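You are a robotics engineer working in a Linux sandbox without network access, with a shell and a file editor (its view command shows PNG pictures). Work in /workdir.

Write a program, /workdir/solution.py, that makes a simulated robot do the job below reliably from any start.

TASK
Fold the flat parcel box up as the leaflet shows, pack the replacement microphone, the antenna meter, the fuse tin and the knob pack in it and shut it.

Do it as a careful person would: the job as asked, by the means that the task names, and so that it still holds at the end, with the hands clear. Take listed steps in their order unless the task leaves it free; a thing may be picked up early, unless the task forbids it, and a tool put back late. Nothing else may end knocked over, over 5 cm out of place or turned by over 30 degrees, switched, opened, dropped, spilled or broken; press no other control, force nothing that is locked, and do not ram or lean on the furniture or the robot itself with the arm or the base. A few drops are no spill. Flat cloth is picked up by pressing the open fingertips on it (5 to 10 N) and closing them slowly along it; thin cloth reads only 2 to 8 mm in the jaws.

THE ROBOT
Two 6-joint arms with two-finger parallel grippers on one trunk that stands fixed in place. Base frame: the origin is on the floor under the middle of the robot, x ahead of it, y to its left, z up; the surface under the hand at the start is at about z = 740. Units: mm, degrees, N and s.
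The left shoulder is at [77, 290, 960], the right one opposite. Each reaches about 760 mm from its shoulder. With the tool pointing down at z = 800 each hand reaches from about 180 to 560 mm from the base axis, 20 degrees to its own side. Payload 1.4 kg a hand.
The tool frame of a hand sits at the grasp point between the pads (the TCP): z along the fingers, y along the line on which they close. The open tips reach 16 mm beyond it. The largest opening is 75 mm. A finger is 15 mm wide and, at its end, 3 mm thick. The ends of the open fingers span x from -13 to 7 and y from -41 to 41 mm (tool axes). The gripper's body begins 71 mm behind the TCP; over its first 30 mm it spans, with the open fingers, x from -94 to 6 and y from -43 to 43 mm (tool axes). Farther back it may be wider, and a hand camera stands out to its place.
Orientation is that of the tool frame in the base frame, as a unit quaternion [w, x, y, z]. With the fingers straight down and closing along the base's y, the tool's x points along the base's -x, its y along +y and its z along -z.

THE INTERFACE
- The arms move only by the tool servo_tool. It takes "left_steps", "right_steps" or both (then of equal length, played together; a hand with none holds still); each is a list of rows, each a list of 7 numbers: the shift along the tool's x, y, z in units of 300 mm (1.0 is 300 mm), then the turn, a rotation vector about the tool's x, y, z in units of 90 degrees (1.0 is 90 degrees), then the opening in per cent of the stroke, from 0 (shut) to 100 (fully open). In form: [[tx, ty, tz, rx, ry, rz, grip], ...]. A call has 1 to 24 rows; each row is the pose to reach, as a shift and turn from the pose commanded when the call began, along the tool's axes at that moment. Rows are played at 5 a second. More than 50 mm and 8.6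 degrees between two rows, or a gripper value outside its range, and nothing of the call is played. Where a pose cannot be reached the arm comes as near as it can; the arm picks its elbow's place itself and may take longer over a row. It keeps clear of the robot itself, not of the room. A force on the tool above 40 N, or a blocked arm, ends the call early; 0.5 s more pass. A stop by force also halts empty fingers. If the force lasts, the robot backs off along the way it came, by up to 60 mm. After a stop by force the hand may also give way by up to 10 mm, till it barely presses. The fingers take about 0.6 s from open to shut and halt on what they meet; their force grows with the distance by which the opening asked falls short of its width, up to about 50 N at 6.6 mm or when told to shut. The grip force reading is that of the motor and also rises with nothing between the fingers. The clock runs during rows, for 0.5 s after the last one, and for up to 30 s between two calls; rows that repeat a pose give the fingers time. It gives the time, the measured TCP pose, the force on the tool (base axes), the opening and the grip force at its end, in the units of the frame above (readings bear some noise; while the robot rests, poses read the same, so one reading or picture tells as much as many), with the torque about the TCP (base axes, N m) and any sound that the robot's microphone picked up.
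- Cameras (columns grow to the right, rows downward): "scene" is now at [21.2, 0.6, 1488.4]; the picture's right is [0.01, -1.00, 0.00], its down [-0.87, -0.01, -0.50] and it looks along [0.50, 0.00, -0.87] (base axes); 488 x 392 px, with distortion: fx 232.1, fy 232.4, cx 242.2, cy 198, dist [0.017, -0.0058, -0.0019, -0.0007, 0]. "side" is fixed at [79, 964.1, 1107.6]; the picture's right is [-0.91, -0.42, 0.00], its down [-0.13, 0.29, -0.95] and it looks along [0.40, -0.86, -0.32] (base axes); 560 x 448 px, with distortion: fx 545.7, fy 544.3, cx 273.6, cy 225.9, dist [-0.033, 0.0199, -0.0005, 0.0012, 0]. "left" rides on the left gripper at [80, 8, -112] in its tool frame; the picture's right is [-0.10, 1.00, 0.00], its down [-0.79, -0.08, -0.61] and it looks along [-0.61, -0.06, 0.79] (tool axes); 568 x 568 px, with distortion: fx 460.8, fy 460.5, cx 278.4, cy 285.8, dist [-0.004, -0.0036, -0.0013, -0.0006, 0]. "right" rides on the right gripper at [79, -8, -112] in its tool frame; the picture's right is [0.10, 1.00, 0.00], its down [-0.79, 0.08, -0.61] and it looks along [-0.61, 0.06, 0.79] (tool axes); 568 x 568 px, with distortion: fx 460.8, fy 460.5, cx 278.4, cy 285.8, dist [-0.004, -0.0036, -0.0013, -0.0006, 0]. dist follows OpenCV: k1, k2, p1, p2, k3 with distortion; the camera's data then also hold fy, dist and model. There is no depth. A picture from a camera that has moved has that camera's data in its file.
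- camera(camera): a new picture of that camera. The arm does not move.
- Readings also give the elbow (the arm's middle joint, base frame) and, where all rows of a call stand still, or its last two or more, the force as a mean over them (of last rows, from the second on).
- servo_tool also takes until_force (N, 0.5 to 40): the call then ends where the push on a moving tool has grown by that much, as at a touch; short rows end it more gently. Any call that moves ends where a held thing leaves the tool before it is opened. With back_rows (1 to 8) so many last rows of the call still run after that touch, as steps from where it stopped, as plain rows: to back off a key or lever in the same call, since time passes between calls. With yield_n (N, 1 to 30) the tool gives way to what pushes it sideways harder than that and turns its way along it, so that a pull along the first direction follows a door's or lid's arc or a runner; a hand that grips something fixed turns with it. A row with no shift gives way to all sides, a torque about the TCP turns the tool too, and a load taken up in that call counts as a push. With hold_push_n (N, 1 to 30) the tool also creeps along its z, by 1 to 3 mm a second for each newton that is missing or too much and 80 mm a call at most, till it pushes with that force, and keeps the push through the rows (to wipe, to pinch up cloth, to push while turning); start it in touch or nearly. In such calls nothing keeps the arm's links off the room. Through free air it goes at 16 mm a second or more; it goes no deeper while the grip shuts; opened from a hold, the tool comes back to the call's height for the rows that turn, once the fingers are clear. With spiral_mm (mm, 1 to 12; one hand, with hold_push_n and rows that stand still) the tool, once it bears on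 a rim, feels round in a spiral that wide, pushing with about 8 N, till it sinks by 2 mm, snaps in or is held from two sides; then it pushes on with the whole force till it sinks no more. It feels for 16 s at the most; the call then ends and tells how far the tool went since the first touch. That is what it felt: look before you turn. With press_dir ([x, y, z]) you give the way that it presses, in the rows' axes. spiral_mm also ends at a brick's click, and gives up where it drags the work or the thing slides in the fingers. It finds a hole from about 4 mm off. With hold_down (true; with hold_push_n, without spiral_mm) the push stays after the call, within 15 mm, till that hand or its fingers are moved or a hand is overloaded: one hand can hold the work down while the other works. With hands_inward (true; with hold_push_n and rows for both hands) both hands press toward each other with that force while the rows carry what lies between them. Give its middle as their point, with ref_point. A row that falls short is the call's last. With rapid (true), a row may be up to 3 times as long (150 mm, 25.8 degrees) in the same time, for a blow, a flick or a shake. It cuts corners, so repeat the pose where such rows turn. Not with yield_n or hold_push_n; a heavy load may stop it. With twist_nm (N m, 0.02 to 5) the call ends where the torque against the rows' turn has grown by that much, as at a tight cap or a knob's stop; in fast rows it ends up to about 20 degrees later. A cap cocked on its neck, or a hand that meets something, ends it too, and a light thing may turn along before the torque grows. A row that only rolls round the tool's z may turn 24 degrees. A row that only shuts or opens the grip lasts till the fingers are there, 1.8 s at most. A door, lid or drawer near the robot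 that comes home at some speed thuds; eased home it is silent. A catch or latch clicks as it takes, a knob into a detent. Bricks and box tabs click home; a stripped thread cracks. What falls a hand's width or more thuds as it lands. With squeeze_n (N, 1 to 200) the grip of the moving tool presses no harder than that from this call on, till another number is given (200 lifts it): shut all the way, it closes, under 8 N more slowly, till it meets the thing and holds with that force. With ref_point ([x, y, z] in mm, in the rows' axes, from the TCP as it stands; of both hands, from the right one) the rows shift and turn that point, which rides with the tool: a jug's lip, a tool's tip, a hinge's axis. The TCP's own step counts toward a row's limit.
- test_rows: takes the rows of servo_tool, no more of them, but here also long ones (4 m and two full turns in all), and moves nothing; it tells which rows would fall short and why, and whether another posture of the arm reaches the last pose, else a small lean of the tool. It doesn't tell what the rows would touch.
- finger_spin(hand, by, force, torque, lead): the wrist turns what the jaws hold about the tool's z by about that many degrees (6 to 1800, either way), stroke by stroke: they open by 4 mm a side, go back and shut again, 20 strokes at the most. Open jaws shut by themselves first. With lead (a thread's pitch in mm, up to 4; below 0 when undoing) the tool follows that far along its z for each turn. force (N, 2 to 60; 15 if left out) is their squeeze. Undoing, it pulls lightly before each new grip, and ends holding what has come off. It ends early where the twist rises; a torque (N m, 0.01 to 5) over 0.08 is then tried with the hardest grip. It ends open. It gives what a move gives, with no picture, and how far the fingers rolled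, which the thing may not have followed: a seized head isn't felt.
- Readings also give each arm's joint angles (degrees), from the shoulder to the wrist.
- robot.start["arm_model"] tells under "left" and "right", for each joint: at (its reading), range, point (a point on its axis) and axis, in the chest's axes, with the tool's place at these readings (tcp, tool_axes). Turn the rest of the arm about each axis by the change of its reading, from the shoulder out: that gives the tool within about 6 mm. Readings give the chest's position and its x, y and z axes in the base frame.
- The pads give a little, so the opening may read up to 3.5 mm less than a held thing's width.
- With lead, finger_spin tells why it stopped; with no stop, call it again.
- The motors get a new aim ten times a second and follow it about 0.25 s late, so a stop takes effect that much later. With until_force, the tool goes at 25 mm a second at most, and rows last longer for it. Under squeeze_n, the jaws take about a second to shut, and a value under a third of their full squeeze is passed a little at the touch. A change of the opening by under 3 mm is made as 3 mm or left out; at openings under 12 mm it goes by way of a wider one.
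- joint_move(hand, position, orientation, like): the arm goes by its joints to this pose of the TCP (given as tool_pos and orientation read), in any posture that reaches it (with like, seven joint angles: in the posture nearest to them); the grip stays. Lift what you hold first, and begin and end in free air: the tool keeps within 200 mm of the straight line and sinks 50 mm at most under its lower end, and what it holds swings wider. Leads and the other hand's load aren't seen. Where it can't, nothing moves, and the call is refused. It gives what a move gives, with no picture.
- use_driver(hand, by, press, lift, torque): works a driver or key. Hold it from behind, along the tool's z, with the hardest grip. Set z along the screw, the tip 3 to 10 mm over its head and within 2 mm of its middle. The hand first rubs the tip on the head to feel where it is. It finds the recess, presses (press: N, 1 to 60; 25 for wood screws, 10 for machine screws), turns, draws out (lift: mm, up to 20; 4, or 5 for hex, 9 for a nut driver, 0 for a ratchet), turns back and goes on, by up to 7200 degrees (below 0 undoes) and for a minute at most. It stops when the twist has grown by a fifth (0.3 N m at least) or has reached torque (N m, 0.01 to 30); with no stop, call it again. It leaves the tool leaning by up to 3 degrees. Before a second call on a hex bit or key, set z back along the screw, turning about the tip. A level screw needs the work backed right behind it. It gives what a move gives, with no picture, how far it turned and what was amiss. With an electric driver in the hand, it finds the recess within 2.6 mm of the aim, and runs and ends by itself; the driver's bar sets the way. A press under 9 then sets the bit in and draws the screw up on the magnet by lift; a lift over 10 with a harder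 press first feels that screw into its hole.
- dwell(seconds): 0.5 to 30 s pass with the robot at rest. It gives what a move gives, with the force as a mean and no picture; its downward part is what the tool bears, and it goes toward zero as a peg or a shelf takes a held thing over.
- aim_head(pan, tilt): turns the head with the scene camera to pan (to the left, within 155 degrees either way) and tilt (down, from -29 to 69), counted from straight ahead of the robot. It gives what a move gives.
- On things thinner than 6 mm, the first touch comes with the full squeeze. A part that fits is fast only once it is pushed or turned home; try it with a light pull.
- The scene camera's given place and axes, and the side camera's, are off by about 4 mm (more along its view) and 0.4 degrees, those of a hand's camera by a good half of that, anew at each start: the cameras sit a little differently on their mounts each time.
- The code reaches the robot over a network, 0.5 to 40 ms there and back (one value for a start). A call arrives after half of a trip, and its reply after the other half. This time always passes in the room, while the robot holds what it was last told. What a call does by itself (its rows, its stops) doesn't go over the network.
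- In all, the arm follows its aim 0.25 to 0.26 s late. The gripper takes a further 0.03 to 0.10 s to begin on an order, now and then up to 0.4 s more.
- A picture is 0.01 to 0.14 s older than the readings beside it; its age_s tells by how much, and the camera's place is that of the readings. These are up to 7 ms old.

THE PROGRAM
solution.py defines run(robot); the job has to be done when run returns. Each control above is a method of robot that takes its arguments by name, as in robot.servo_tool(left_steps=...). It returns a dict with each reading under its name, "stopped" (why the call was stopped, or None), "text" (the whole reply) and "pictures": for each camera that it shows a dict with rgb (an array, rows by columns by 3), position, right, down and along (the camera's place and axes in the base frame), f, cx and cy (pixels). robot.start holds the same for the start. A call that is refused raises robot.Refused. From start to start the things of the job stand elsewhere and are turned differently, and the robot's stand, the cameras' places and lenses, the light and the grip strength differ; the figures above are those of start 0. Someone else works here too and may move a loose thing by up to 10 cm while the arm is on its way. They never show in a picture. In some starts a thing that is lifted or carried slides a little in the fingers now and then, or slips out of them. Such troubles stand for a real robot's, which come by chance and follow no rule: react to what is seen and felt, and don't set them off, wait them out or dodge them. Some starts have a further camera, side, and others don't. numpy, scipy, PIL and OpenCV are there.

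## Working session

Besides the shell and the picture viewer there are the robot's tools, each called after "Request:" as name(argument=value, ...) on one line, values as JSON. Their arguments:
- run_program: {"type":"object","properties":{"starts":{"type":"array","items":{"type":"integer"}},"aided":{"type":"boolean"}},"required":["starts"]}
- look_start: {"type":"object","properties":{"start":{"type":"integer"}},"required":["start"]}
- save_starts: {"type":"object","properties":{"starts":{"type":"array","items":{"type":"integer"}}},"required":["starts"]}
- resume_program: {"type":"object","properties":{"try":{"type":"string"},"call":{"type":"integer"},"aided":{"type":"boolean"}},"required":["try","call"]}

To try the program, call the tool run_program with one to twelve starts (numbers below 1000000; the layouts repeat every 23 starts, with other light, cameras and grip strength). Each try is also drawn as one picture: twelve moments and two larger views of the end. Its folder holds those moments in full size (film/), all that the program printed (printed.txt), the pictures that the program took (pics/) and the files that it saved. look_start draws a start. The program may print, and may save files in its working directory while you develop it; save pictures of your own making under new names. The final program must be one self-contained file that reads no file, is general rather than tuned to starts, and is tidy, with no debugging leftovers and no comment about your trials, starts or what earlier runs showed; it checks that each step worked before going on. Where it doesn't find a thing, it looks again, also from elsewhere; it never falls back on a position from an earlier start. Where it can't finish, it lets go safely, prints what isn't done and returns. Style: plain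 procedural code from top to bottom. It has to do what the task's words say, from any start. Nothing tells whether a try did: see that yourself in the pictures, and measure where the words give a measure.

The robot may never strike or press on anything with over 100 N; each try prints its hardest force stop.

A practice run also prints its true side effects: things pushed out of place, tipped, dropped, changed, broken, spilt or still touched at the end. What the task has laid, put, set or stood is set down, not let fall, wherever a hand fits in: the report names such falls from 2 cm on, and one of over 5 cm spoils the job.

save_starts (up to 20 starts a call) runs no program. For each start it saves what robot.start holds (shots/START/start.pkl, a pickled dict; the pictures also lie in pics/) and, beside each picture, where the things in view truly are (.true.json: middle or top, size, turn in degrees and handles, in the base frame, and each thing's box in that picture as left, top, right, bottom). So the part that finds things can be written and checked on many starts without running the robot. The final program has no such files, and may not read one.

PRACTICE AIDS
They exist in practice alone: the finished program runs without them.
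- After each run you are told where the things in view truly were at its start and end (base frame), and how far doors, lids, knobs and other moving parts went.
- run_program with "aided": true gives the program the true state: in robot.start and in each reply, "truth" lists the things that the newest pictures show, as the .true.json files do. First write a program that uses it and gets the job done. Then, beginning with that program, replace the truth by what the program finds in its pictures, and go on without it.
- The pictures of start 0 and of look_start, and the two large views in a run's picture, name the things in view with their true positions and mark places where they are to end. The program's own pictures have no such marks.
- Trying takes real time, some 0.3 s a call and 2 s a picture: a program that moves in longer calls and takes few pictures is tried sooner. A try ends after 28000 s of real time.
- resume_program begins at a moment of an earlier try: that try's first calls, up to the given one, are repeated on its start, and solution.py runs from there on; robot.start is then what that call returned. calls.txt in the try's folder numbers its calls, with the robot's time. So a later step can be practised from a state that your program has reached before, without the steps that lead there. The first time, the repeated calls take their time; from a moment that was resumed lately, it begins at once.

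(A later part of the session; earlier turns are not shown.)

```bash
cd /workdir && cat src/c_see.py src/cc_track.py
```

```text
# ---------------------------------------------------------------- the box

def mirrored(half):
    return half + [(-u, v) for u, v in half[::-1]]


# Box frame: u away from the robot, v toward the lid, z up from the table.
# Each panel: its parent, a point of its crease, the crease's axis and its outline on the flat blank.
PANELS = {
    'base': (None, None, None, mirrored([(96.5, -79), (96.5, 79)])),
    'front': ('base', (0, -79), (-1, 0), mirrored([(97, -140.2), (97, -79)])),
    'top': ('front', (0, -140.2), (-1, 0), mirrored([(93.7, -146.7), (93.7, -140.2)])),
    'inner': ('top', (0, -146.7), (-1, 0), mirrored(
        [(37, -205.5), (38, -208.5), (68, -208.5), (69, -205.5), (91, -205.5), (93.5, -146.7)])),
    'back': ('base', (0, 79), (1, 0), mirrored([(97, 79), (97, 140.2)])),
    'lid': ('back', (0, 140.2), (1, 0), mirrored([(91.5, 140.2), (91.5, 288.3)])),
    'flap': ('lid', (0, 288.3), (1, 0), mirrored([(87, 288.3), (76, 341.3)])),
}
for end, e in (('near', -1), ('far', 1)):
    PANELS[end + ' side'] = ('base', (96.5 * e, 0), (0, -e),
                             [(u * e, v) for u, v in [(96.5, -75.8), (157.6, -75.8), (157.6, 75.8), (96.5, 75.8)]])
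    for wall, w in (('front', -1), ('back', 1)):
        PANELS['%s %s ear' % (end, wall)] = (end + ' side', (0, 75.8 * w), (w, 0), [
            (u * e, v * w) for u, v in [(99, 75.8), (155.5, 75.8), (155.5, 115), (145.5, 135.6), (99, 135.6)]])
    PANELS[end + ' wing'] = ('lid', (91.5 * e, 0), (0, -e), [(u * e, v) for u, v in [
        (91.5, 146.5), (102, 148), (114, 156), (128, 174), (145, 204), (145, 261), (91.5, 282)]])
BLANK = np.array(mirrored([
    (0, -205.5), (37, -205.5), (38, -208.5), (68, -208.5), (69, -205.5), (91, -205.5), (93.7, -140.2),
    (97, -140.2), (97, -135.6), (145.5, -135.6), (155.5, -115), (155.5, -75.8), (157.6, -75.8), (157.6, 75.8),
    (155.5, 75.8), (155.5, 115), (145.5, 135.6), (97, 135.6), (97, 140.2), (91.5, 140.2), (91.5, 146.5),
    (102, 148), (114, 156), (128, 174), (145, 204), (145, 261), (91.5, 282), (91.5, 288.3), (87, 288.3),
    (76, 341.3), (0, 341.3)]))
CREASES = [[(-96, -79), (96, -79)], [(-96, 79), (96, 79)], [(-96, 140.2), (96, 140.2)], [(-90, 288.3), (90, 288.3)]]
for e in (-1, 1):
    CREASES += [[(96.5 * e, -76), (96.5 * e, 76)], [(91.5 * e, 150), (91.5 * e, 280)],
                [(36 * e, -71.4), (70 * e, -71.4)]]
    for w in (-1, 1):
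        CREASES += [[(100 * e, 75.8 * w), (154 * e, 75.8 * w)], [(98.3 * e, 78 * w), (98.3 * e, 134 * w)]]
CARD = 2.7


def heading(pose=None):
    return rot(Z, (S['box'] if pose is None else pose)[2])


def way(u, v, z):
    return heading() @ [u, v, z]


def to_room(points, pose=None):
    pose = S['box'] if pose is None else pose
    return np.asarray(points, float) @ heading(pose).T + [pose[0], pose[1], TABLE]


def place(u, v, z):
    return to_room([u, v, z])


def folded(name, fold):
    """The turn and shift that bring a panel of the flat blank to its place, with the creases at these angles."""
    parent, point, axis, outline = PANELS[name]
    if parent is None:
        return np.eye(3), 1.5 * Z
    R, shift = folded(parent, fold)
    bend, point = rot([*axis, 0], fold[name]), np.r_[point, 0]
    return R @ bend, shift + R @ (point - bend @ point)


def on_panel(name, point, along, camera, **angles):
    """A tool pose given on a panel of the flat blank: its place, the fingers' direction and the camera's side."""
    R, shift = folded(name, {**S['fold'], **angles})
    return to_room(R @ point + shift), frame(heading() @ R @ along, heading() @ R @ camera)


def along_line(corners, step):
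    """Points along a line of corners on the flat blank, with the normal to the right of each."""
    points, normals = [], []
    corners = np.asarray(corners, float)
    for a, b in zip(corners[:-1], corners[1:]):
        length = np.linalg.norm(b - a)
        for s in np.arange(3, length - 2.9, step) if length >= 8 else []:
            points.append([*a + (b - a) * s / length, CARD])
            normals.append([(b - a)[1] / length, -(b - a)[0] / length, 0])
    return np.array(points), np.array(normals)


# ---------------------------------------------------------------- cameras

NAILS = np.array([[5.9, -39.2, 15], [5.9, 39.2, 15]])      # the open fingers' corners that the camera sees


def hand_mount(hand, error):
    s = SIDE[hand]
    right = unit([-.098 * s, .995, 0])
    along = unit([-.6126, -.06 * s, .7882])
    return error[:3] + [80, 8 * s, -112.3], turn(error[3:]) @ np.array([right, np.cross(along, right), along]).T


def hand_camera(hand, q, arm=None):
    """True place and axes of a hand's camera at the joint readings q."""
    arm = arm or ARM[hand]
    p, R = forward(hand, q + arm['offset'])[:2]
    spot, axes = hand_mount(hand, arm['mount'])
    return p + arm['shift'] + R @ spot, R @ axes


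def nudged(camera, by):
    """A camera shifted and turned about a point near the fingertips."""
    p, C = camera
    R = turn(by[3:])
    return p + 140 * (C[:, 2] - R @ C[:, 2]) + by[:3], R @ C


def project(picture, points, camera=None):
    p, C = camera or picture['camera']
    local = (points - p) @ C
    depth = np.maximum(local[..., 2], 1.)
    x, y = np.clip(local[..., 0] / depth, -2, 2), np.clip(local[..., 1] / depth, -2, 2)
    k1, k2, p1, p2, k3 = picture['dist']
    r2 = x * x + y * y
    bulge = 1 + r2 * (k1 + r2 * (k2 + r2 * k3))
    return np.stack([picture['f'] * (x * bulge + 2 * p1 * x * y + p2 * (r2 + 2 * x * x)) + picture['cx'],
                     picture['fy'] * (y * bulge + p1 * (r2 + 2 * y * y) + 2 * p2 * x * y) + picture['cy']], -1)


def prepare(picture, name, arms):
    """A picture with its camera's true place, its colours and the parts of it that the robot hides."""
    rgb = gaussian_filter(picture['rgb'].astype(np.float32), (.8, .8, 0))
    light = rgb.mean(-1)
    axes = np.array([picture['right'], picture['down'], picture['along']]).T
    picture = dict(picture, name=name, arms=arms, smooth=rgb, light=np.log(light + 5),
                   brown=(rgb[..., 0] - rgb[..., 2]) / (light + 15),
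                   camera=hand_camera(name, arms[name][0]) if name in SIDE else (np.array(picture['position']), axes))
    picture['hidden'] = covered(picture)
    size = .25 if name in SIDE else 1
    picture['card'] = cv2.resize(card_mask(picture), None, fx=size, fy=size, interpolation=cv2.INTER_AREA)
    return picture


def photo(name):
    picture = call('camera', camera=name)['pictures'][name]
    return prepare(picture, name, {hand: (joints(hand), opening(hand)) for hand in SIDE})


def sample(image, pixels):
    return map_coordinates(image, [pixels[..., 1], pixels[..., 0]], order=1, mode='nearest')


def in_view(picture, pixels, border=6):
    return ((pixels > border) & (pixels < np.array(picture['light'].shape[::-1]) - 1 - border)).all(-1)


def card_mask(picture):
    """+1 where the picture shows card, -1 where it shows something else, 0 where the fingers hide it."""
    return np.where(picture['hidden'] > 0, 0, np.where(picture['brown'] > .33, 1, -1)).astype(np.float32)


def overhead(picture, image, xs, ys, height=0.):
    """An image redrawn as seen from above, one pixel for each of the places xs by ys."""
    grid = np.stack(np.meshgrid(xs, ys, [TABLE + height], indexing='ij'), -1)[:, :, 0]
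    pixels = project(picture, grid).astype(np.float32)
    return cv2.remap(image, pixels[..., 0], pixels[..., 1], cv2.INTER_LINEAR)


def match_blank(picture, yaws):
    """The pose at which the blank's outline best covers the card in a picture, and the share covered."""
    xs, ys = np.arange(-300, 1200, 4.), np.arange(-900, 1300, 4.)
    seen = overhead(picture, card_mask(picture), xs, ys, CARD)
    best = (-np.inf, None)
    for yaw in yaws:
        shape = np.zeros((191, 191), np.uint8)
        corners = (BLANK @ rot(Z, yaw)[:2, :2].T)[:, ::-1] / 4 + 95
        cv2.fillPoly(shape, [np.round(corners).astype(np.int32)], 1)
        pattern = 2. * shape - cv2.dilate(shape, np.ones((11, 11)))
        score = cv2.matchTemplate(seen, pattern.astype(np.float32), cv2.TM_CCORR) / shape.sum()
        i, j = np.unravel_index(score.argmax(), score.shape)
        best = max(best, (score[i, j], (xs[i + 95], ys[j + 95], yaw)), key=lambda pair: pair[0])
    return np.array(best[1], float), best[0]


def find_marks(picture, camera, points, normals, reach, line):
    """Search across the blank's rim (or, with line, its creases) for where the picture shows it."""
    at = project(picture, points, camera)
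    tangent = project(picture, points + np.cross(Z, normals), camera) - at
    tangent /= np.linalg.norm(tangent, axis=1, keepdims=True) + 1e-9
    across = tangent[:, ::-1] * [1, -1]
    across *= np.sign(((project(picture, points + normals, camera) - at) * across).sum(1, keepdims=True))
    s = np.arange(-reach - 6, reach + 6.1, .5)
    strip = (at[:, None, None] + across[:, None, None] * s[:, None, None]
             + tangent[:, None, None] * np.arange(-3, 3.1, 1.5)[:, None])
    if line:
        strength = gaussian_filter1d(sample(picture['light'], strip).mean(-1), 5, order=2) / .0003
    else:
        card = picture['brown'] * np.exp(picture['light'] / 2)
        strength = -gaussian_filter1d(sample(card, strip).mean(-1), 2, order=1) / .12
    strength[sample(picture['hidden'], strip).any(-1)] = 0
    strength[:, :12] = strength[:, -12:] = 0
    k = (strength * np.exp(-.5 * (s / reach) ** 2)).argmax(1)
    before, peak, after = (strength[np.arange(len(k)), k + i] for i in (-1, 0, 1))
    good = in_view(picture, at) & (peak > 1) & (np.minimum(before, after) > 0)
    shift = s[k] + np.clip((after - before) / np.maximum(2 * peak - before - after, 1e-6), -2, 2) / 4
    return good, at + across * shift[:, None], across * (.6 if line else 1)


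def blank_marks(picture, camera, pose, reach):
    """Points of the flat blank, the pixels where they are seen and the direction in which that is known."""
    groups = [along_line(BLANK, 4)]
    if reach <= 12 and picture['name'] in SIDE:
        groups.append([np.vstack(part) for part in zip(*(along_line(line, 6) for line in CREASES))])
    found = []
    for line, (points, normals) in enumerate(groups):
        good, pixels, across = find_marks(picture, camera, to_room(points, pose), normals @ heading(pose).T, reach, line)
        found.append((points[good], pixels[good], across[good]))
    return [np.vstack(part) for part in zip(*found)]


def misfit(picture, camera, pose, marks):
    points, pixels, across = marks
    return ((project(picture, to_room(points, pose), camera) - pixels) * across).sum(1)


def fit_view(picture, pose):
    """Marks of the flat blank in a hand's picture whose camera may be some degrees off, or None."""
    weights = picture['card']
    rim = to_room(along_line(BLANK, 4)[0], pose)
    trials = []
    for spin in range(-9, 10, 3):
        camera = nudged(picture['camera'], np.r_[0, 0, 0, picture['camera'][1][:, 2] * spin])
        shape = np.zeros(np.array(weights.shape) + 48, np.uint8)
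        cv2.fillPoly(shape, [np.round(project(picture, rim, camera) / 4 + 24).astype(np.int32)], 1)
        score = cv2.matchTemplate(shape.astype(np.float32), weights, cv2.TM_CCORR)
        trials.append((score.max(), spin, np.array(np.unravel_index(score.argmax(), score.shape)) - 24))
    _, spin, shift = max(trials, key=lambda trial: trial[0])
    p, C = picture['camera']
    tilt = C @ [-np.degrees(4 * shift[0] / picture['f']), np.degrees(4 * shift[1] / picture['f']), spin]
    by = np.r_[140 * (turn(tilt) @ C[:, 2] - C[:, 2]), tilt]
    for reach in (24, 16, 12, 8, 5, 4):
        marks = blank_marks(picture, nudged(picture['camera'], by), pose, reach)
        by = least_squares(lambda x: np.r_[misfit(picture, nudged(picture['camera'], x), pose, marks),
                                           x[:3] / 10, x[3:] / 4],
                           by, loss='cauchy', f_scale=max(.7, reach / 6)).x
    errors = np.abs(misfit(picture, nudged(picture['camera'], by), pose, marks))
    return marks if len(errors) > 90 and np.median(errors) < .5 else None


def find_nails(hand, pictures):
    """The pixels of the open fingers' corners, from several pictures with changing background."""
    if len(pictures) < 4:
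        return None
    light = np.percentile([picture['smooth'].mean(-1) for picture in pictures], 70, axis=0)
    seen = []
    for x, y in project(pictures[0], NAILS, hand_mount(hand, np.zeros(6))).astype(int):
        patch = cv2.resize(light[y - 30:y + 40, x - 30:x + 30], None, fx=4, fy=4, interpolation=cv2.INTER_CUBIC)
        dark, bright = np.percentile(patch, 5), np.median(patch[:20])
        rows, columns = np.nonzero(patch < (dark + bright) / 2)
        if bright < 2 * dark or rows.min() < 8:
            return None
        top = rows <= rows.min() + 10
        seen.append([x - 30.4 + columns[top].mean() / 4, y - 30.4 + rows.min() / 4])
    return hand, pictures[0], np.array(seen)


def calibrate(hands, views):
    """Fit the joints' offsets, the arms' places, the cameras' mounts and the blank's pose to the views."""
    spread = np.r_[[1.] * 3, [3.] * 3, 12, 2.5, 8, [1.5] * 3, [.25] * 3]

    nails = [find_nails(hand, [picture for picture, marks in views if picture['name'] == hand]) for hand in hands]
    nails = [found for found in nails if found]

    def unpack(x):
        return {hand: dict(offset=y[:6], shift=y[6:9], mount=y[9:])
                for hand, y in zip(hands, x[3:].reshape(-1, 15))}

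    def errors(x):
        arms = unpack(x)
        parts = [misfit(picture, hand_camera(picture['name'], picture['arms'][picture['name']][0], arms[picture['name']]), x[:3], marks)
                 for picture, marks in views if picture['name'] in hands]
        parts += [8 * (project(picture, NAILS, hand_mount(hand, arms[hand]['mount'])) - seen).ravel()
                  for hand, picture, seen in nails]
        known = np.r_[(x[:3] - S['first seen']) / [6, 6, 1], (x[3:].reshape(-1, 15) / spread).ravel()]
        return np.r_[np.concatenate(parts) / 8, known]

    x = np.r_[S['box'], np.concatenate([ARM[hand][key] for hand in hands for key in ('offset', 'shift', 'mount')])]
    x = least_squares(errors, x, loss='soft_l1').x
    S['box'] = x[:3]
    for hand, values in unpack(x).items():
        ARM[hand].update(values)
    return np.median(np.abs(errors(x))) * 8



# ---------------------------------------------------------------- following the box as it is folded

NAMES = list(PANELS)
CUT, CREASE, SLOT = range(3)


def outline_marks():
    """Points on the panels' edges: panel, kind, place on the flat blank and outward normal."""
    rows = [(0, SLOT, u * e, -71.4, 0, 1) for u in range(40, 68, 6) for e in (-1, 1)]
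    for index, (name, (parent, point, axis, outline)) in enumerate(PANELS.items()):
        corners = np.array(outline, float)
        hinges = [(other, np.array(panel[1]), np.array(panel[2])) for other, panel in PANELS.items()
                  if name in (other, panel[0]) and panel[0]]
        for a, b in zip(corners, np.roll(corners, -1, 0)):
            length = np.linalg.norm(b - a)
            normal = np.array([b[1] - a[1], a[0] - b[0]]) / max(length, 1e-9)
            normal *= np.sign(cv2.contourArea(corners.astype(np.float32), True))
            for share in (np.arange(int(length / 6)) + .5) / max(int(length / 6), 1) if length > 9 else []:
                p = a + (b - a) * share
                on = [other for other, at, axis in hinges if abs((p - at) @ axis[::-1]) < .1
                      and cv2.pointPolygonTest(np.array(PANELS[other][3], np.float32), tuple(p), True) > -.2]
                if on in ([], [name]):
                    rows.append((index, CREASE if on else CUT, *p, *normal))
    rows = np.array(rows)
    level = np.zeros((len(rows), 1))
    return rows[:, 0].astype(int), rows[:, 1], np.c_[rows[:, 2:4], level], np.c_[rows[:, 4:], level]


MARK_PANEL, MARK_KIND, MARK_POINT, MARK_NORMAL = outline_marks()
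STENCILS = [cv2.fillPoly(np.zeros((700, 700), np.uint8), [np.round(np.array(panel[3]) + 350).astype(np.int32)], 1)
            for panel in PANELS.values()]


def panel_frames(pose, fold):
    """For every panel, the turn and shift from the flat blank to its place in the room."""
    frames = {'base': (heading(pose), to_room(1.5 * Z, pose))}
    for name, (parent, point, axis, outline) in list(PANELS.items())[1:]:
        R, shift = frames[parent]
        bend, point = turn(np.r_[axis, 0] * fold[name]), np.r_[point, 0]
        frames[name] = R @ bend, shift + R @ (point - bend @ point)
    return [np.array(part) for part in zip(*frames.values())]


def lay(frames, panels, points, shifted=True):
    return np.einsum('nij,nj->ni', frames[0][panels], points) + shifted * frames[1][panels]


def covered(picture):
    """Where the robot's own hands and arms hide the room in a picture."""
    mask = np.zeros(picture['light'].shape, np.uint8)
    for hand, (q, gap) in picture['arms'].items():
        if hand == picture['name']:
            mount = hand_mount(hand, ARM[hand]['mount'])
            finger = [(17, -7, 3), (-20, -36, 9), (-54, -62, 23), (-72, -62, 23)]
            for s in (-1, 1):
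                for pair in zip(finger[:-1], finger[1:]):
                    corners = [(x, s * (gap / 2 + y), z) for z, back, thick in pair for x in (7, back) for y in (0, thick)]
                    cv2.fillConvexPoly(mask, cv2.convexHull(project(picture, np.array(corners), mount).astype(np.int32)), 1)
            mask[int(picture['cy']) + 134:] = 1
        else:
            middles, radii = balls(hand, q + ARM[hand]['offset'], gap)
            middles = middles + ARM[hand]['shift']
            depths = (middles - picture['camera'][0]) @ picture['camera'][1][:, 2]
            for at, radius, depth in zip(project(picture, middles).astype(int), radii, depths):
                if depth > 40:
                    cv2.circle(mask, tuple(at.tolist()), int((radius + 5) * picture['f'] / depth), 1, -1)
    return cv2.dilate(mask, np.ones((9, 9) if picture['name'] in SIDE else (3, 3)))


def visible_marks(picture, camera, frames, fold, chosen):
    """Of the chosen marks, those in sight: their numbers, places on the blank, pixels, directions and looks."""
    index = np.nonzero(chosen)[0]
    panels, kinds, outward = MARK_PANEL[index], MARK_KIND[index], MARK_NORMAL[index]
    eyes = np.einsum('nji,nj->ni', frames[0], camera[0] - frames[1])
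    faces = np.sign(eyes[:, 2])
    parents = np.array([NAMES.index(panel[0] or 'base') for panel in PANELS.values()])[panels]
    half = np.radians([fold.get(name, 0.) for name in NAMES])[panels, None] / 2
    inside = (faces[panels] > 0) & (faces[parents] > 0)
    crease = kinds == CREASE
    flat = crease & (np.abs(half[:, 0]) < .1) & (faces[panels] == faces[parents])
    bisector = np.cos(half) * Z - np.sin(half) * outward
    offset = np.where(crease[:, None], bisector * np.where(inside[:, None], 1 / np.cos(np.minimum(half, 1)), -1),
                      faces[panels, None] * Z)
    points = MARK_POINT[index] + 1.5 * offset
    places = lay(frames, panels, points)
    rays = np.einsum('mji,nj->mni', frames[0], places - camera[0])
    share = -eyes[:, 2, None] / np.where(np.abs(rays[..., 2]) < 1e-6, 1e-6, rays[..., 2])
    hits = np.clip(eyes[:, None, :2] + share[..., None] * rays[..., :2] + 350.5, 0, 699).astype(int)
    hidden = np.zeros(len(index), bool)
    for panel, stencil in enumerate(STENCILS):
        hidden |= ((stencil[hits[panel, :, 1], hits[panel, :, 0]] > 0) & (share[panel] > 0) & (panels != panel)
                   & ((1 - share[panel]) * np.linalg.norm(rays[panel], axis=1) > 1) & ~(crease & (parents == panel)))
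    at = project(picture, places, camera)
    tangent = project(picture, lay(frames, panels, points + np.cross(Z, outward)), camera) - at
    scale = np.linalg.norm(tangent, axis=1, keepdims=True) + 1e-9
    across = tangent[:, ::-1] * [1, -1] / scale
    away = np.where((crease & ~flat)[:, None], -bisector, outward)
    across *= np.sign(((project(picture, lay(frames, panels, points + away), camera) - at) * across).sum(1) + 1e-9)[:, None]
    band = ((project(picture, lay(frames, panels, points - 3 * offset), camera) - at) * across).sum(1)
    keep = ~hidden & in_view(picture, at) & (sample(picture['hidden'], at) == 0) & ((places - camera[0]) @ camera[1][:, 2] > 30)
    parts = dict(index=index, points=points, at=at, across=across, band=np.maximum(band, 0) * (kinds == CUT),
                 line=flat | (kinds == SLOT), rim=(kinds == CUT) | (crease & (faces[panels] != faces[parents])),
                 length=3 * scale[:, 0])
    return {key: part[keep] for key, part in parts.items()}


def profiles(picture, marks, reach):
    """How much the picture looks like each mark's edge, at every half pixel across it."""
    s = np.arange(-reach - 5, reach + 5.1, .5)
    along = marks['across'][:, ::-1] * [1, -1] * np.clip(marks['length'], 1.5, 8)[:, None]
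    strip = (marks['at'][:, None, None] + marks['across'][:, None, None] * s[:, None, None]
             + along[:, None, None] * np.linspace(-1, 1, 5)[:, None])
    outer = strip + (marks['across'] * marks['band'][:, None])[:, None, None]
    slope = lambda key, pixels: gaussian_filter1d(sample(picture[key], pixels).mean(-1), 1.5, order=1) * 2
    step = (np.tanh(np.abs(slope('light', strip)) / .08) + np.tanh(np.abs(slope('light', outer)) / .08)) / 2
    rim = np.tanh(np.maximum(-slope('brown', outer), 0) / .08)
    line = np.tanh(np.maximum(gaussian_filter1d(sample(picture['light'], strip).mean(-1), 4, order=2), 0) / .0012)
    score = np.where(marks['line'][:, None], .7 * line, .7 * step + rim * marks['rim'][:, None]) - .25
    score[sample(picture['hidden'], strip[:, :, 2]) > 0] = 0
    return s[10:-10], score[:, 10:-10]


RIMS = [np.c_[points, np.zeros(len(points))] for points in (
    np.vstack([np.linspace(a, b, int(np.linalg.norm(np.subtract(b, a)) / 15) + 1, endpoint=False)
               for a, b in zip(panel[3], panel[3][1:] + panel[3][:1])]) for panel in PANELS.values())]


def moved_by(creases):
    """Which marks lie on panels that these creases move."""
    def hangs(name):
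        return name in creases or (name != 'base' and hangs(PANELS[name][0]))
    return np.array([hangs(name) for name in NAMES])[MARK_PANEL]


def likeness(picture, camera, pose, fold, chosen, weight):
    """How well the box, so placed and folded, explains the edges and the card's colour in a picture."""
    frames = panel_frames(pose, fold)
    marks = visible_marks(picture, camera, frames, fold, chosen)
    score = 0.
    if len(marks['at']):
        s, found = profiles(picture, marks, 4 if picture['name'] in SIDE else 1)
        found = ((found + .25) * np.exp(-.5 * (s / s[-1]) ** 2)).max(1)
        score = weight * np.where(MARK_KIND[marks['index']] == CUT, np.interp(found, (.15, .55, 1.4), (-1.5, 0, 1)),
                                  np.interp(found, (.05, .28, 1.2), (-1, 0, 1))).sum()
    shrink = len(picture['card']) / len(picture['light'])
    shape = np.zeros(picture['card'].shape, np.uint8)
    for R, shift, rim in zip(*frames, RIMS):
        pixels = (project(picture, rim @ R.T + shift, camera) + .5) * shrink - .5
        cv2.fillPoly(shape, [np.round(pixels * 8).astype(np.int32)], 1, shift=3)
    return score + (.15 if shrink < 1 else .3) * picture['card'][shape > 0].sum()


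def shift_box(picture, pose, fold, chosen, spread):
    """The pose within some spread of the given one at which most of the box's edges fall on the picture's."""
    camera, frames = picture['camera'], panel_frames(pose, fold)
    marks = visible_marks(picture, camera, frames, fold, chosen)
    if len(marks['at']) < 12:
        return pose
    places = lay(frames, MARK_PANEL[marks['index']], marks['points'])
    middle = places.mean(0)
    slopes = np.array([((project(picture, places + step, camera) - marks['at']) * marks['across']).sum(1)
                       for step in (X, Y, np.radians(np.cross(Z, places - middle)))])
    steps = np.linspace(-2.5, 2.5, 31) * spread
    trials = np.stack(np.meshgrid(steps, steps, steps[::3] / 5), -1).reshape(-1, 3)
    s, found = profiles(picture, marks, int(min(np.abs(trials @ slopes).max(), 80)) + 2)
    found = gaussian_filter1d(found, max(1., np.abs(slopes[:2]).mean() * spread / 4))
    cells = np.clip(np.round((trials @ slopes - s[0]) * 2).astype(int), 0, len(s) - 1)
    score = found[np.arange(len(found)), cells].sum(1) - ((trials * [1, 1, 5] / spread) ** 2).sum(1)
    dx, dy, spin = trials[score.argmax()]
    return np.r_[(rot(Z, spin) @ (to_room(0 * Z, pose) - middle) + middle)[:2] + [dx, dy], pose[2] + spin]


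def scan_creases(picture, camera, pose, fold, ranges):
    """The angles within these ranges that fit best. A crease and the one that hangs on it are tried together."""
    fold = dict(fold)
    for name in [name for name in NAMES if name in ranges]:
        group = [name] + [other for other in ranges if (name, other) in (('back', 'lid'), ('front', 'inner'))]
        chosen = moved_by(group)
        spans = [ranges[key] for key in group]
        for count in (9, 7, 7) if len(group) > 1 else (int(np.ptp(spans) / 2) + 3, 5):
            grids = [np.linspace(*span, count) for span in spans]
            trials = np.stack(np.meshgrid(*grids), -1).reshape(-1, len(group))
            if len(group) > 1 and name == 'back':
                trials[:, 1] -= trials[:, 0] - trials[:, 0].mean()
            weight = min(1., 2.5 / (grids[0][1] - grids[0][0])) ** 2
            scores = [likeness(picture, camera, pose, {**fold, **dict(zip(group, trial))}, chosen, weight)
                      - 1e-3 * np.abs(trial - [fold[key] for key in group]).sum() for trial in trials]
            best = trials[np.argmax(scores)]
            spans = [(angle - 1.3 * (grid[1] - grid[0]), angle + 1.3 * (grid[1] - grid[0])) for angle, grid in zip(best, grids)]
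        fold.update(zip(group, best))
    return fold


def fit_box(picture, pose, fold, ranges, spread):
    """Fit the box's pose and its creases' angles to a picture."""
    loose = [name for name in NAMES if name in ranges or (abs(fold.get(name, 0)) > 5 and name not in ('top', 'inner'))]
    before = np.r_[pose, 0, 0, 0, [fold[name] for name in loose]]
    doubt = np.r_[spread, spread, spread / 5, 2, .6, .6, [np.ptp(ranges[name]) / 3 if name in ranges else 1.5 for name in loose]]
    unpack = lambda x: (nudged(picture['camera'], np.r_[0, 0, x[3:6], 0]), x[:3], {**fold, **dict(zip(loose, x[6:]))})
    x = before.copy()
    x[:3] = shift_box(picture, pose, fold, ~moved_by(ranges), spread)
    scale = 1. if picture['name'] in SIDE else .4
    for attempt in range(2):
        angles = scan_creases(picture, *unpack(x), ranges)
        x[6:] = [angles[name] for name in loose]
        for reach in 7 * scale, 4 * scale, 3 * scale:
            camera, at, angles = unpack(x)
            marks = visible_marks(picture, camera, panel_frames(at, angles), angles, MARK_PANEL >= 0)
            if len(marks['at']) < 10:
                return None
            s, found = profiles(picture, marks, round(reach))
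            k = (found * np.exp(-.5 * (s / reach) ** 2)).argmax(1)
            strength = np.clip(found[np.arange(len(k)), k], 0, 1)
            seen = marks['at'] + marks['across'] * s[k, None]

            def errors(x):
                camera, at, angles = unpack(x)
                places = lay(panel_frames(at, angles), MARK_PANEL[marks['index']], marks['points'])
                misses = ((project(picture, places, camera) - seen) * marks['across']).sum(1) / scale / 1.5
                return np.r_[np.arcsinh(misses) * np.sqrt(strength) / 2, (x - before) / doubt]

            fit = least_squares(errors, x, max_nfev=8)
            x = fit.x
    camera, at, angles = unpack(x)
    matched = found[:, np.abs(s) <= 2 * scale].max(1) > .15
    unsure = np.sqrt(np.diag(np.linalg.inv(fit.jac.T @ fit.jac)))
    shares = {name: matched[moved_by([name])[marks['index']]] for name in ranges}
    return dict(pose=at, fold=angles, camera=camera, lift=x[3], share=matched.mean(), count=matched.sum(),
                unsure=dict(zip(loose, unsure[6:]), pose=unsure[:2].max()),
                shares={name: part.sum() / max(len(part), 6) for name, part in shares.items()})
```

```bash
cd /workdir && cat src/cd_things.py src/d_survey.py
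```

```text
# ---------------------------------------------------------------- the table, the leaflet and the things to pack

def oblong(start, end, half):
    return [(start, -half), (end, -half), (end, half), (start, half)]


# Each thing: its length, width and height, the outline of its body and that of a pale patch on its top.
ITEMS = {
    'fuse tin': ((58, 38, 18), oblong(-29, 29, 19), None),
    'knob pack': ((66, 40, 20), oblong(-33, 33, 20), None),
    'microphone': ((78, 48, 24), [(-38.5, -11), (-31, -18.2), (24, -22.5), (33, -18.5), (38.5, -10), (38.5, 10),
                                  (33, 18.5), (24, 22.5), (-31, 18.2), (-38.5, 11)], oblong(3, 29, 17)),
    'antenna meter': ((86, 44, 22), oblong(-35, 35, 22), oblong(0, 31, 18)),
}
DARK = ['microphone', 'antenna meter']


def find_table(picture):
    """The x of the table's near edge and the y of its right edge."""
    tint = np.log(picture['smooth'] + 8)

    def edge(xs, ys, axis, share):
        slope = gaussian_filter1d(overhead(picture, tint, xs, ys), 1, axis=axis, order=1)
        strength = np.linalg.norm(np.median(slope, axis=1 - axis), axis=1)
        return (xs, ys)[axis][np.argmax(strength >= share * strength.max())]

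    x, y = S['box'][:2]
    right = edge(np.arange(x - 120, x + 260, 3.), np.arange(y - 330, y - 650, -3.), 1, .8)
    return edge(np.arange(x - 90, 140, -3.), np.arange(right + 10, y - 170, 3.), 0, .3), right


def find_leaflet(picture):
    """The two ends of the leaflet's foot, the right one first, or None."""
    xs, ys = np.arange(S['box'][0] + 100, 1000, 3.), np.arange(-250, 800, 3.)
    pale = overhead(picture, picture['smooth'].min(-1) * (picture['hidden'] == 0), xs, ys)
    white = cv2.morphologyEx((pale > .72 * np.percentile(pale, 97)).astype(np.uint8), cv2.MORPH_CLOSE, np.ones((5, 5)))
    count, labels, stats = cv2.connectedComponentsWithStats(white)[:3]
    if count < 2 or stats[1:, 4].max() < 1500:
        return None
    sheet = labels == 1 + stats[1:, 4].argmax()
    rim = np.c_[xs[sheet.argmax(0)], ys][sheet.any(0)]
    trials = [(np.abs(rim[:, 0] - x - slope * (rim[:, 1] - y)) < 5)
              for x, y in rim[::4] for slope in np.arange(-.4, .41, .02)]
    foot = rim[max(trials, key=np.sum)]
    line = np.polyfit(foot[:, 1], foot[:, 0], 1)
    return np.array([[np.polyval(line, y), y] for y in (foot[0, 1], foot[-1, 1])])


def corners_of(name, pose, margin=0.):
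    """The eight corners of a thing that lies on the table."""
    length, width, height = ITEMS[name][0]
    return to_room([[*corner, z] for z in (0, height)
                    for corner in oblong(-length / 2 - margin, length / 2 + margin, width / 2 + margin)], pose)


def blot(picture, mask, points):
    cv2.fillConvexPoly(mask, cv2.convexHull(np.round(project(picture, points)).astype(np.int32)), 1)


def box_shape(picture, margin=5):
    """Where the box is in a picture."""
    mask = np.zeros(picture['light'].shape, np.uint8)
    for R, shift, rim in zip(*panel_frames(S['box'], S['fold']), RIMS):
        blot(picture, mask, rim @ R.T + shift)
    return cv2.dilate(mask, np.ones((margin, margin)))


def colours(picture, name, skip):
    """The picture's colours against the table's, and how much each pixel has those of a thing."""
    tint = np.log(picture['smooth'] + 12)
    grey = (skip == 0) & (np.ptp(tint, axis=-1) < .3)
    tint -= np.median(tint[grey], axis=0) if grey.any() else 0
    red, green, blue = np.moveaxis(tint, -1, 0)
    reds, yellows, cards = np.clip([(red - green - .35) / .3, (green - blue - .45) / .2, (red - blue - .3) / .15], 0, 1)
    dark = .4 * np.clip(np.abs(green) / .4, 0, 1) * (1 - cards) - cards
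    hue = {'fuse tin': reds - yellows, 'knob pack': yellows - reds}.get(name, dark)
    return np.dstack([tint, hue * (1 - skip)]).astype(np.float32)


def rim_of(outline):
    """Points along a closed outline, with their outward normals."""
    points, normals = along_line(outline + outline[:1], 4)
    return points * [1, 1, 0], normals


def match_item(picture, name, centre, reach, yaws, skip, floor=0.):
    """The pose within reach of a place at which a thing's edges and colours best fit a picture, and how well."""
    (length, width, height), outline, patch = ITEMS[name]
    step = 1. if picture['name'] in SIDE else 2.
    count, border = 2 * int(reach / step) + 1, int(48 / step)
    span = (np.arange(count + 2 * border) - count // 2 - border) * step
    layers, bins = colours(picture, name, skip), np.radians(np.arange(0, 360, 15))
    edges, rises = {}, []
    for z in floor, floor + height:
        view = overhead(picture, layers, centre[0] + span, centre[1] + span, z)
        seen = overhead(picture, 1 - skip.astype(np.float32), centre[0] + span, centre[1] + span, z) > .99
        down, right = (cv2.Sobel(view[..., :3], -1, axis, 1 - axis) / 4 for axis in (0, 1))
        slopes = [down * np.cos(angle) + right * np.sin(angle) for angle in bins[:12]]
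        sizes = np.linalg.norm(slopes, axis=-1)
        contrast = np.maximum(sizes - .7 * np.roll(sizes, 6, 0), 0)
        edges[z] = np.where(seen, contrast / (contrast + .25), .08)
    rises = np.sign(np.sum(slopes, axis=-1)) * edges[z]

    def gather(images, points, normals):
        cells = np.round(points[:, :2] / step).astype(int) + border
        kinds = np.round(np.degrees(np.arctan2(normals[:, 1], normals[:, 0])) / 15).astype(int) % len(images)
        return sum(images[k][i:i + count, j:j + count] for k, (i, j) in zip(kinds, cells))

    eye = picture['camera'][0] - np.r_[centre[:2], TABLE]
    inside = np.array([[u, v, 0] for u in np.linspace(-.38, .38, 7) * length for v in np.linspace(-.35, .35, 4) * width])
    falls, best = np.r_[-rises, rises], (-np.inf, None)
    for yaw in yaws:
        R = rot(Z, yaw)
        points, normals = (part @ R.T for part in rim_of(outline))
        facing = ((eye - points) * normals).sum(1) > 0
        score = (gather(edges[z], points, normals) + gather(edges[floor], points[facing], normals[facing])) / (len(points) + facing.sum())
        if patch:
            points, normals = (part @ R.T for part in rim_of(patch))
            score = .6 * score + .4 * gather(falls, points, normals) / len(points)
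        score = score + .5 * gather([view[..., 3]], inside @ R.T, inside) / len(inside)
        cell = np.unravel_index(score.argmax(), score.shape)
        best = max(best, (score[cell], np.r_[centre[:2] + span[border:][list(cell)], yaw]), key=lambda pair: pair[0])
    return best[1], best[0]


def fit_item(picture, name, centre, reach, skip, floor=0.):
    pose, score = match_item(picture, name, centre, reach, range(0, 360 if name in DARK else 180, 6), skip, floor)
    return match_item(picture, name, pose, 6, pose[2] + np.arange(-5, 6), skip, floor)


def spot_items(picture, names):
    """Where the scene camera sees these things on the table."""
    near, right = S['table']
    inside = np.zeros(picture['light'].shape, np.uint8)
    blot(picture, inside, np.array([[x, y, TABLE + z] for x in (near + 6, 760) for y in (right + 6, 300) for z in (0, 20)]))
    skip = (1 - inside) | picture['hidden'] | box_shape(picture)
    blot(picture, skip, leaflet_points(15))
    found, names = {}, list(names)
    for name in set(S['items']) - set(names):
        blot(picture, skip, corners_of(name, S['items'][name], 4))
    while names:
        rivals = [name for name in names if name not in DARK][:1] or names
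        fits = {name: fit_item(picture, name, np.array([(near + 760) / 2, right + 250]), 280, skip) for name in rivals}
        name = max(fits, key=lambda name: fits[name][1])
        print('   spot', name, fits[name][0], round(fits[name][1], 2))
        if fits[name][1] > (.42 if name in DARK else .62):
            found[name] = fits[name][0]
            blot(picture, skip, corners_of(name, found[name], 4))
        names.remove(name)
    return found


def leaflet_points(margin=0.):
    """Points on the leaflet, which leans back from its foot."""
    a, b = np.c_[S['leaflet'], [TABLE, TABLE]]
    along = unit(b - a)
    slope = np.cross(along, Z) * np.cos(np.radians(55)) + Z * np.sin(np.radians(55))
    return np.vstack([np.linspace(a - margin * along, b + margin * along, 22) + s * slope
                      for s in np.linspace(-margin, 310 + margin, 16)])


# ---------------------------------------------------------------- keeping clear

def spread_over(outline, step):
    """Points on and within an outline."""
    corners = np.array(outline, np.float32)
    rim = [np.linspace(a, b, int(np.linalg.norm(b - a) / step) + 1, endpoint=False)
           for a, b in zip(corners, np.roll(corners, -1, 0))]
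    us, vs = (np.arange(low, high, step, dtype=float) for low, high in zip(corners.min(0), corners.max(0)))
    inside = [(u, v) for u in us for v in vs if cv2.pointPolygonTest(corners, (u, v), True) > step / 2]
    points = np.vstack(rim + [np.reshape(inside, (-1, 2))])
    return np.c_[points, np.zeros(len(points))]


SHEETS = [spread_over(panel[3], 10) for panel in PANELS.values()]
TOPS = {name: spread_over(oblong(-length / 2, length / 2, width / 2), 6) + height * Z
        for name, ((length, width, height), outline, patch) in ITEMS.items()}


def in_box(pose):
    """A thing's pose in the box's frame."""
    return np.r_[(heading().T @ np.r_[pose[:2] - S['box'][:2], 0])[:2], pose[2] - S['box'][2]]


def floor_under(pose):
    return 3. * (np.abs(in_box(pose)[:2]) < [96, 79]).all()


def obstacles(without=None):
    """Points on the box, the leaflet and the things to pack."""
    parts = [points @ R.T + shift for R, shift, points in zip(*panel_frames(S['box'], S['fold']), SHEETS)]
    parts += [to_room(TOPS[name] + floor_under(pose) * Z, pose) for name, pose in S['items'].items() if name != without]
    points = np.vstack(parts + [leaflet_points()])
    return points[points[:, 2] > TABLE + 8]


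def hand_room(p, R, gap, points):
    """The room between a hand, with its fingertips at p, and some points, the table and the robot's stand."""
    x, y, z = ((points - p) @ R + TIP).T
    y = np.abs(y)
    thick, back = np.interp(-z, (-16, 20, 54), (3, 10, 24)), np.interp(-z, (-16, 20, 54), (-6, -36, -62))
    parts = [(z - 16, -72 - z, x - 6.5, .75 * (back - x), gap / 2 - y, y - gap / 2 - thick),
             (z + 75, -190 - z, x - 11, -98 - x, y - 47), (z + 94, -140 - z, x - 104, -x, y - 34)]
    hull = (HULL[HULL[:, 2] < 0] - TIP) @ R.T + p
    return min(min(np.max(part, axis=0).min() for part in parts), hull[:, 2].min() - TABLE - 4,
               np.maximum(hull[:, 0] - 170, hull[:, 2] - 900).min())


def clearance(hand, q, gap, things, other):
    """The room between an arm and the table, the things on it, the robot's stand and the other arm's balls."""
    middles, radii = balls(hand, q + ARM[hand]['offset'], gap)
    middles = middles + ARM[hand]['shift']
    stand = np.maximum(middles[14:, 0] - 160, middles[14:, 2] - 890) - radii[14:]
    arms = np.linalg.norm(middles[:, None] - other[0], axis=2) - radii[:, None] - other[1]
    return min((things.query(middles)[0] - radii).min(), (middles[:, 2] - radii).min() - TABLE - 15,
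               stand.min() + 10, arms.min() + 5)


def travel(hand, p, R, gap=None, point=TIP):
    """Swing to a pose in free air, by the shortest of some ways that keeps clear of everything."""
    start, goal = ARM[hand]['q'], nearest(hand, p, R, point)
    things, wide, known = cKDTree(obstacles()), max(opening(hand), gap or 0), {}
    idle, = set(SIDE) - {hand}
    middles, radii = balls(idle, ARM[idle]['q'] + ARM[idle]['offset'], opening(idle))

    def lifted(q):
        at, axes = true_pose(hand, q)
        ways = [(0, 35), (35, 0), (0, 80), (70, 30), (0, 140), (60, 110), (0, 210)]
        found = [solve(hand, at - back * axes[:, 2] + up * Z, axes)[0] for back, up in ways]
        return [q] + [np.clip(q, LIMITS[:, 0] + 3, LIMITS[:, 1] - 3) for q in found]

    def leg(a, b):
        key = (a.tobytes(), b.tobytes())
        if key not in known:
            count = int(np.abs((b - a) * [2, 2, 2, 1, 1, .5]).max() / 6) + 2
            known[key] = min(clearance(hand, q, wide, things, (middles + ARM[idle]['shift'], radii))
                             for q in np.linspace(a, b, count))
        return known[key]

    wanted = min(28., leg(start, start) - 1, leg(goal, goal) - 1)
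    ways = [[start, a, b, goal] for a in lifted(start) for b in lifted(goal)]
    ways.sort(key=lambda stops: np.abs(np.diff(stops, axis=0)[:, :5]).sum())
    best = (-np.inf, None)
    for stops in ways:
        room = min(leg(stops[0], stops[1]), leg(stops[2], stops[3]), wanted)
        if room > best[0]:
            far = np.abs(stops[1] - stops[2]).max() > 12
            room = min(room, leg(stops[1], stops[2]) - far * (28 - wanted))
            best = max(best, (room, stops), key=lambda pair: pair[0])
        if best[0] >= wanted:
            break
    if best[0] < min(wanted - 3, 10): print('   travel', hand, 'wanted %d got %d' % (wanted, best[0]))
    rows = []
    for a, b in zip(best[1][:-1], best[1][1:]):
        if a is not b:
            rows += sweep_joints(hand, b, None if a is start and b is not goal else gap)
            rows += rows[-1:] if b is not goal else []
    return play({hand: rows})


def leaning(hand, p, spin=0., pitch=0., roll=0.):
    """Tool axes at p: pointing down, pitched away from the shoulder, rolled and spun about the fingers."""
    azimuth = np.degrees(np.arctan2(p[1] - 300 * SIDE[hand], p[0] - 60))
    return rot(Z, azimuth) @ rot(Y, -pitch) @ rot(X, roll) @ rot(Z, spin) @ DOWN


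def rest_pose(hand):
    p = np.array([250., 470 * SIDE[hand], 920])
    return p, leaning(hand, p)


def park(hand):
    if np.linalg.norm(where(hand) - rest_pose(hand)[0]) > 30:
        travel(hand, *rest_pose(hand), 75)


def viewpoint(hand, target, spin, pitch, roll, distance=250):
    """A reachable tool pose, clear of everything, from which the hand's camera sees the target."""
    points = obstacles()
    for more in (0, 10, 20, 30, 40, -10):
        R = leaning(hand, target, spin, pitch + more, roll)
        for back in range(distance, distance + 130, 20):
            p = target - R @ (unit([-.42, 0, .91]) * back + [80, 0, -112] - TIP)
            low = p[2] - 38 * abs(R[2, 1])
            if low > TABLE + 60 and hand_room(p, R, 75, points) > 25 and solve(hand, p - R @ TIP, R)[1] > 6:
                return p, R
    return None


# ---------------------------------------------------------------- looking round

def find_blank():
    """Find the flat box, the table's edges and the leaflet with the scene camera."""
    for pan in (15, 35, -5):
        call('aim_head', pan=pan, tilt=62)
        picture = photo('scene')
        pose, share = match_blank(picture, range(-90, 91, 3))
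        if share > .5:
            for reach in (4, 3, 2):
                marks = blank_marks(picture, picture['camera'], pose, reach)
                pose = least_squares(lambda x: misfit(picture, picture['camera'], x, marks), pose,
                                     loss='cauchy', f_scale=.4).x
            S['box'] = S['first seen'] = pose
            S.update(table=find_table(picture), leaflet=find_leaflet(picture), pan=pan)
            if S['leaflet'] is not None:
                return
    raise GiveUp('the flat box and its leaflet were not found')


def find_items(names):
    """Find these things with the scene camera, turning the head if need be."""
    for hand in SIDE:
        park(hand)
    for name in names:
        S['items'].pop(name, None)
    for pan in (S['pan'], S['pan'] - 25, S['pan'] - 45):
        call('aim_head', pan=pan, tilt=62)
        S['items'].update(spot_items(photo('scene'), [name for name in names if name not in S['items']]))
        if set(names) <= set(S['items']):
            break
    call('aim_head', pan=S['pan'], tilt=62)
    return set(names) <= set(S['items'])


VIEWS = {       # place looked at (u, v), then spin, pitch and roll of the hand
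    'left': [(-40, 130, 0, 0, 0), (30, 140, -80, 0, 0), (-60, -70, -80, -20, 0), (40, -110, 0, 20, -25),
             (-40, -110, 80, 0, 0), (40, 110, 80, 35, 0), (40, 120, 0, 15, 25), (0, -120, 0, 0, 0),
             (0, 200, 40, 10, 0), (-20, -100, -40, 10, 0)],
    'right': [(0, -140, 0, 0, 0), (-40, -120, 75, 20, 0), (0, -90, 0, 45, 20), (30, -120, -75, 20, 0),
              (0, -120, 0, 25, -25), (-30, -110, 40, 45, -15), (-20, -130, -40, 10, 0), (0, -100, -30, 40, 0),
              (20, -130, 30, 15, 15)],
}


def learn_arms():
    """The readings are some degrees off: find the true joint angles from pictures of the flat blank."""
    views, done = [], []
    for hand in SIDE:
        count = 0
        for u, v, *angles in VIEWS[hand]:
            pose = viewpoint(hand, place(u, v, 0), *angles)
            if pose is None or count == 7:
                continue
            travel(hand, *pose, 75)
            settle(hand, within=3)
            picture = photo(hand)
            marks = fit_view(picture, S['box'])
            if marks:
                views.append((picture, marks))
                count += 1
                error = calibrate(done + [hand], views)
        park(hand)
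        print(hand, count, count and round(error, 2), ARM[hand]['offset'], ARM[hand]['shift'])
        if count < 4 or error > 2:
            return False
        done.append(hand)
    return True


def survey():
    play({hand: sweep_joints(hand, nearest(hand, *rest_pose(hand), TIP), 75) for hand in SIDE})
    for _ in range(3):
        find_blank()
        if learn_arms() and np.linalg.norm(match_blank(photo('scene'), [S['box'][2]])[0] - S['box']) < 15:
            return
        for arm in ARM.values():
            arm.update(offset=np.zeros(6), shift=np.zeros(3), mount=np.zeros(6))
    raise GiveUp('the arms could not be calibrated')


def look(camera, ranges=None, spread=5.):
    """Bring the box's pose and some of its creases' angles up to date. Tells whether the picture showed them."""
    picture, ranges = photo(camera), ranges or {}
    for name, pose in S['items'].items():
        blot(picture, picture['hidden'], corners_of(name, pose, 3))
    for wide in (spread, 2.5 * spread):
        fit = fit_box(picture, S['box'], S['fold'], ranges, wide)
        seen(camera, fit, ranges)
        if fit and fit['share'] > .55 and fit['count'] >= 25:
            sure = [name for name in ranges if fit['unsure'][name] < 3 and fit['shares'][name] > .4]
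            S['box'] = fit['pose']
            S['fold'].update({name: fit['fold'][name] for name in sure})
            return len(sure) == len(ranges)
    return False


def inspect(hand, ranges):
    """Measure some creases' angles: from where the hand is, else from further off, else with the scene camera."""
    if look(hand, ranges):
        return
    index = NAMES.index(next(iter(ranges), 'base'))
    for spin, roll in (0, 0), (70, 0), (-70, 0), (0, 25), (0, -25):
        R, shift = (part[index] for part in panel_frames(S['box'], S['fold']))
        pose = viewpoint(hand, R @ SHEETS[index].mean(0) + shift, spin, 10, roll, 290)
        if pose and arm_gap({**{other: ARM[other]['q'] for other in SIDE}, hand: nearest(hand, *pose, TIP)},
                            dict.fromkeys(SIDE, 75)) > 15:
            travel(hand, *pose, 75)
            settle(hand, within=4)
            if look(hand, ranges, 10):
                return
    park(hand)
    if not look('scene', ranges, 20):
        raise GiveUp('the box was lost from sight')
```

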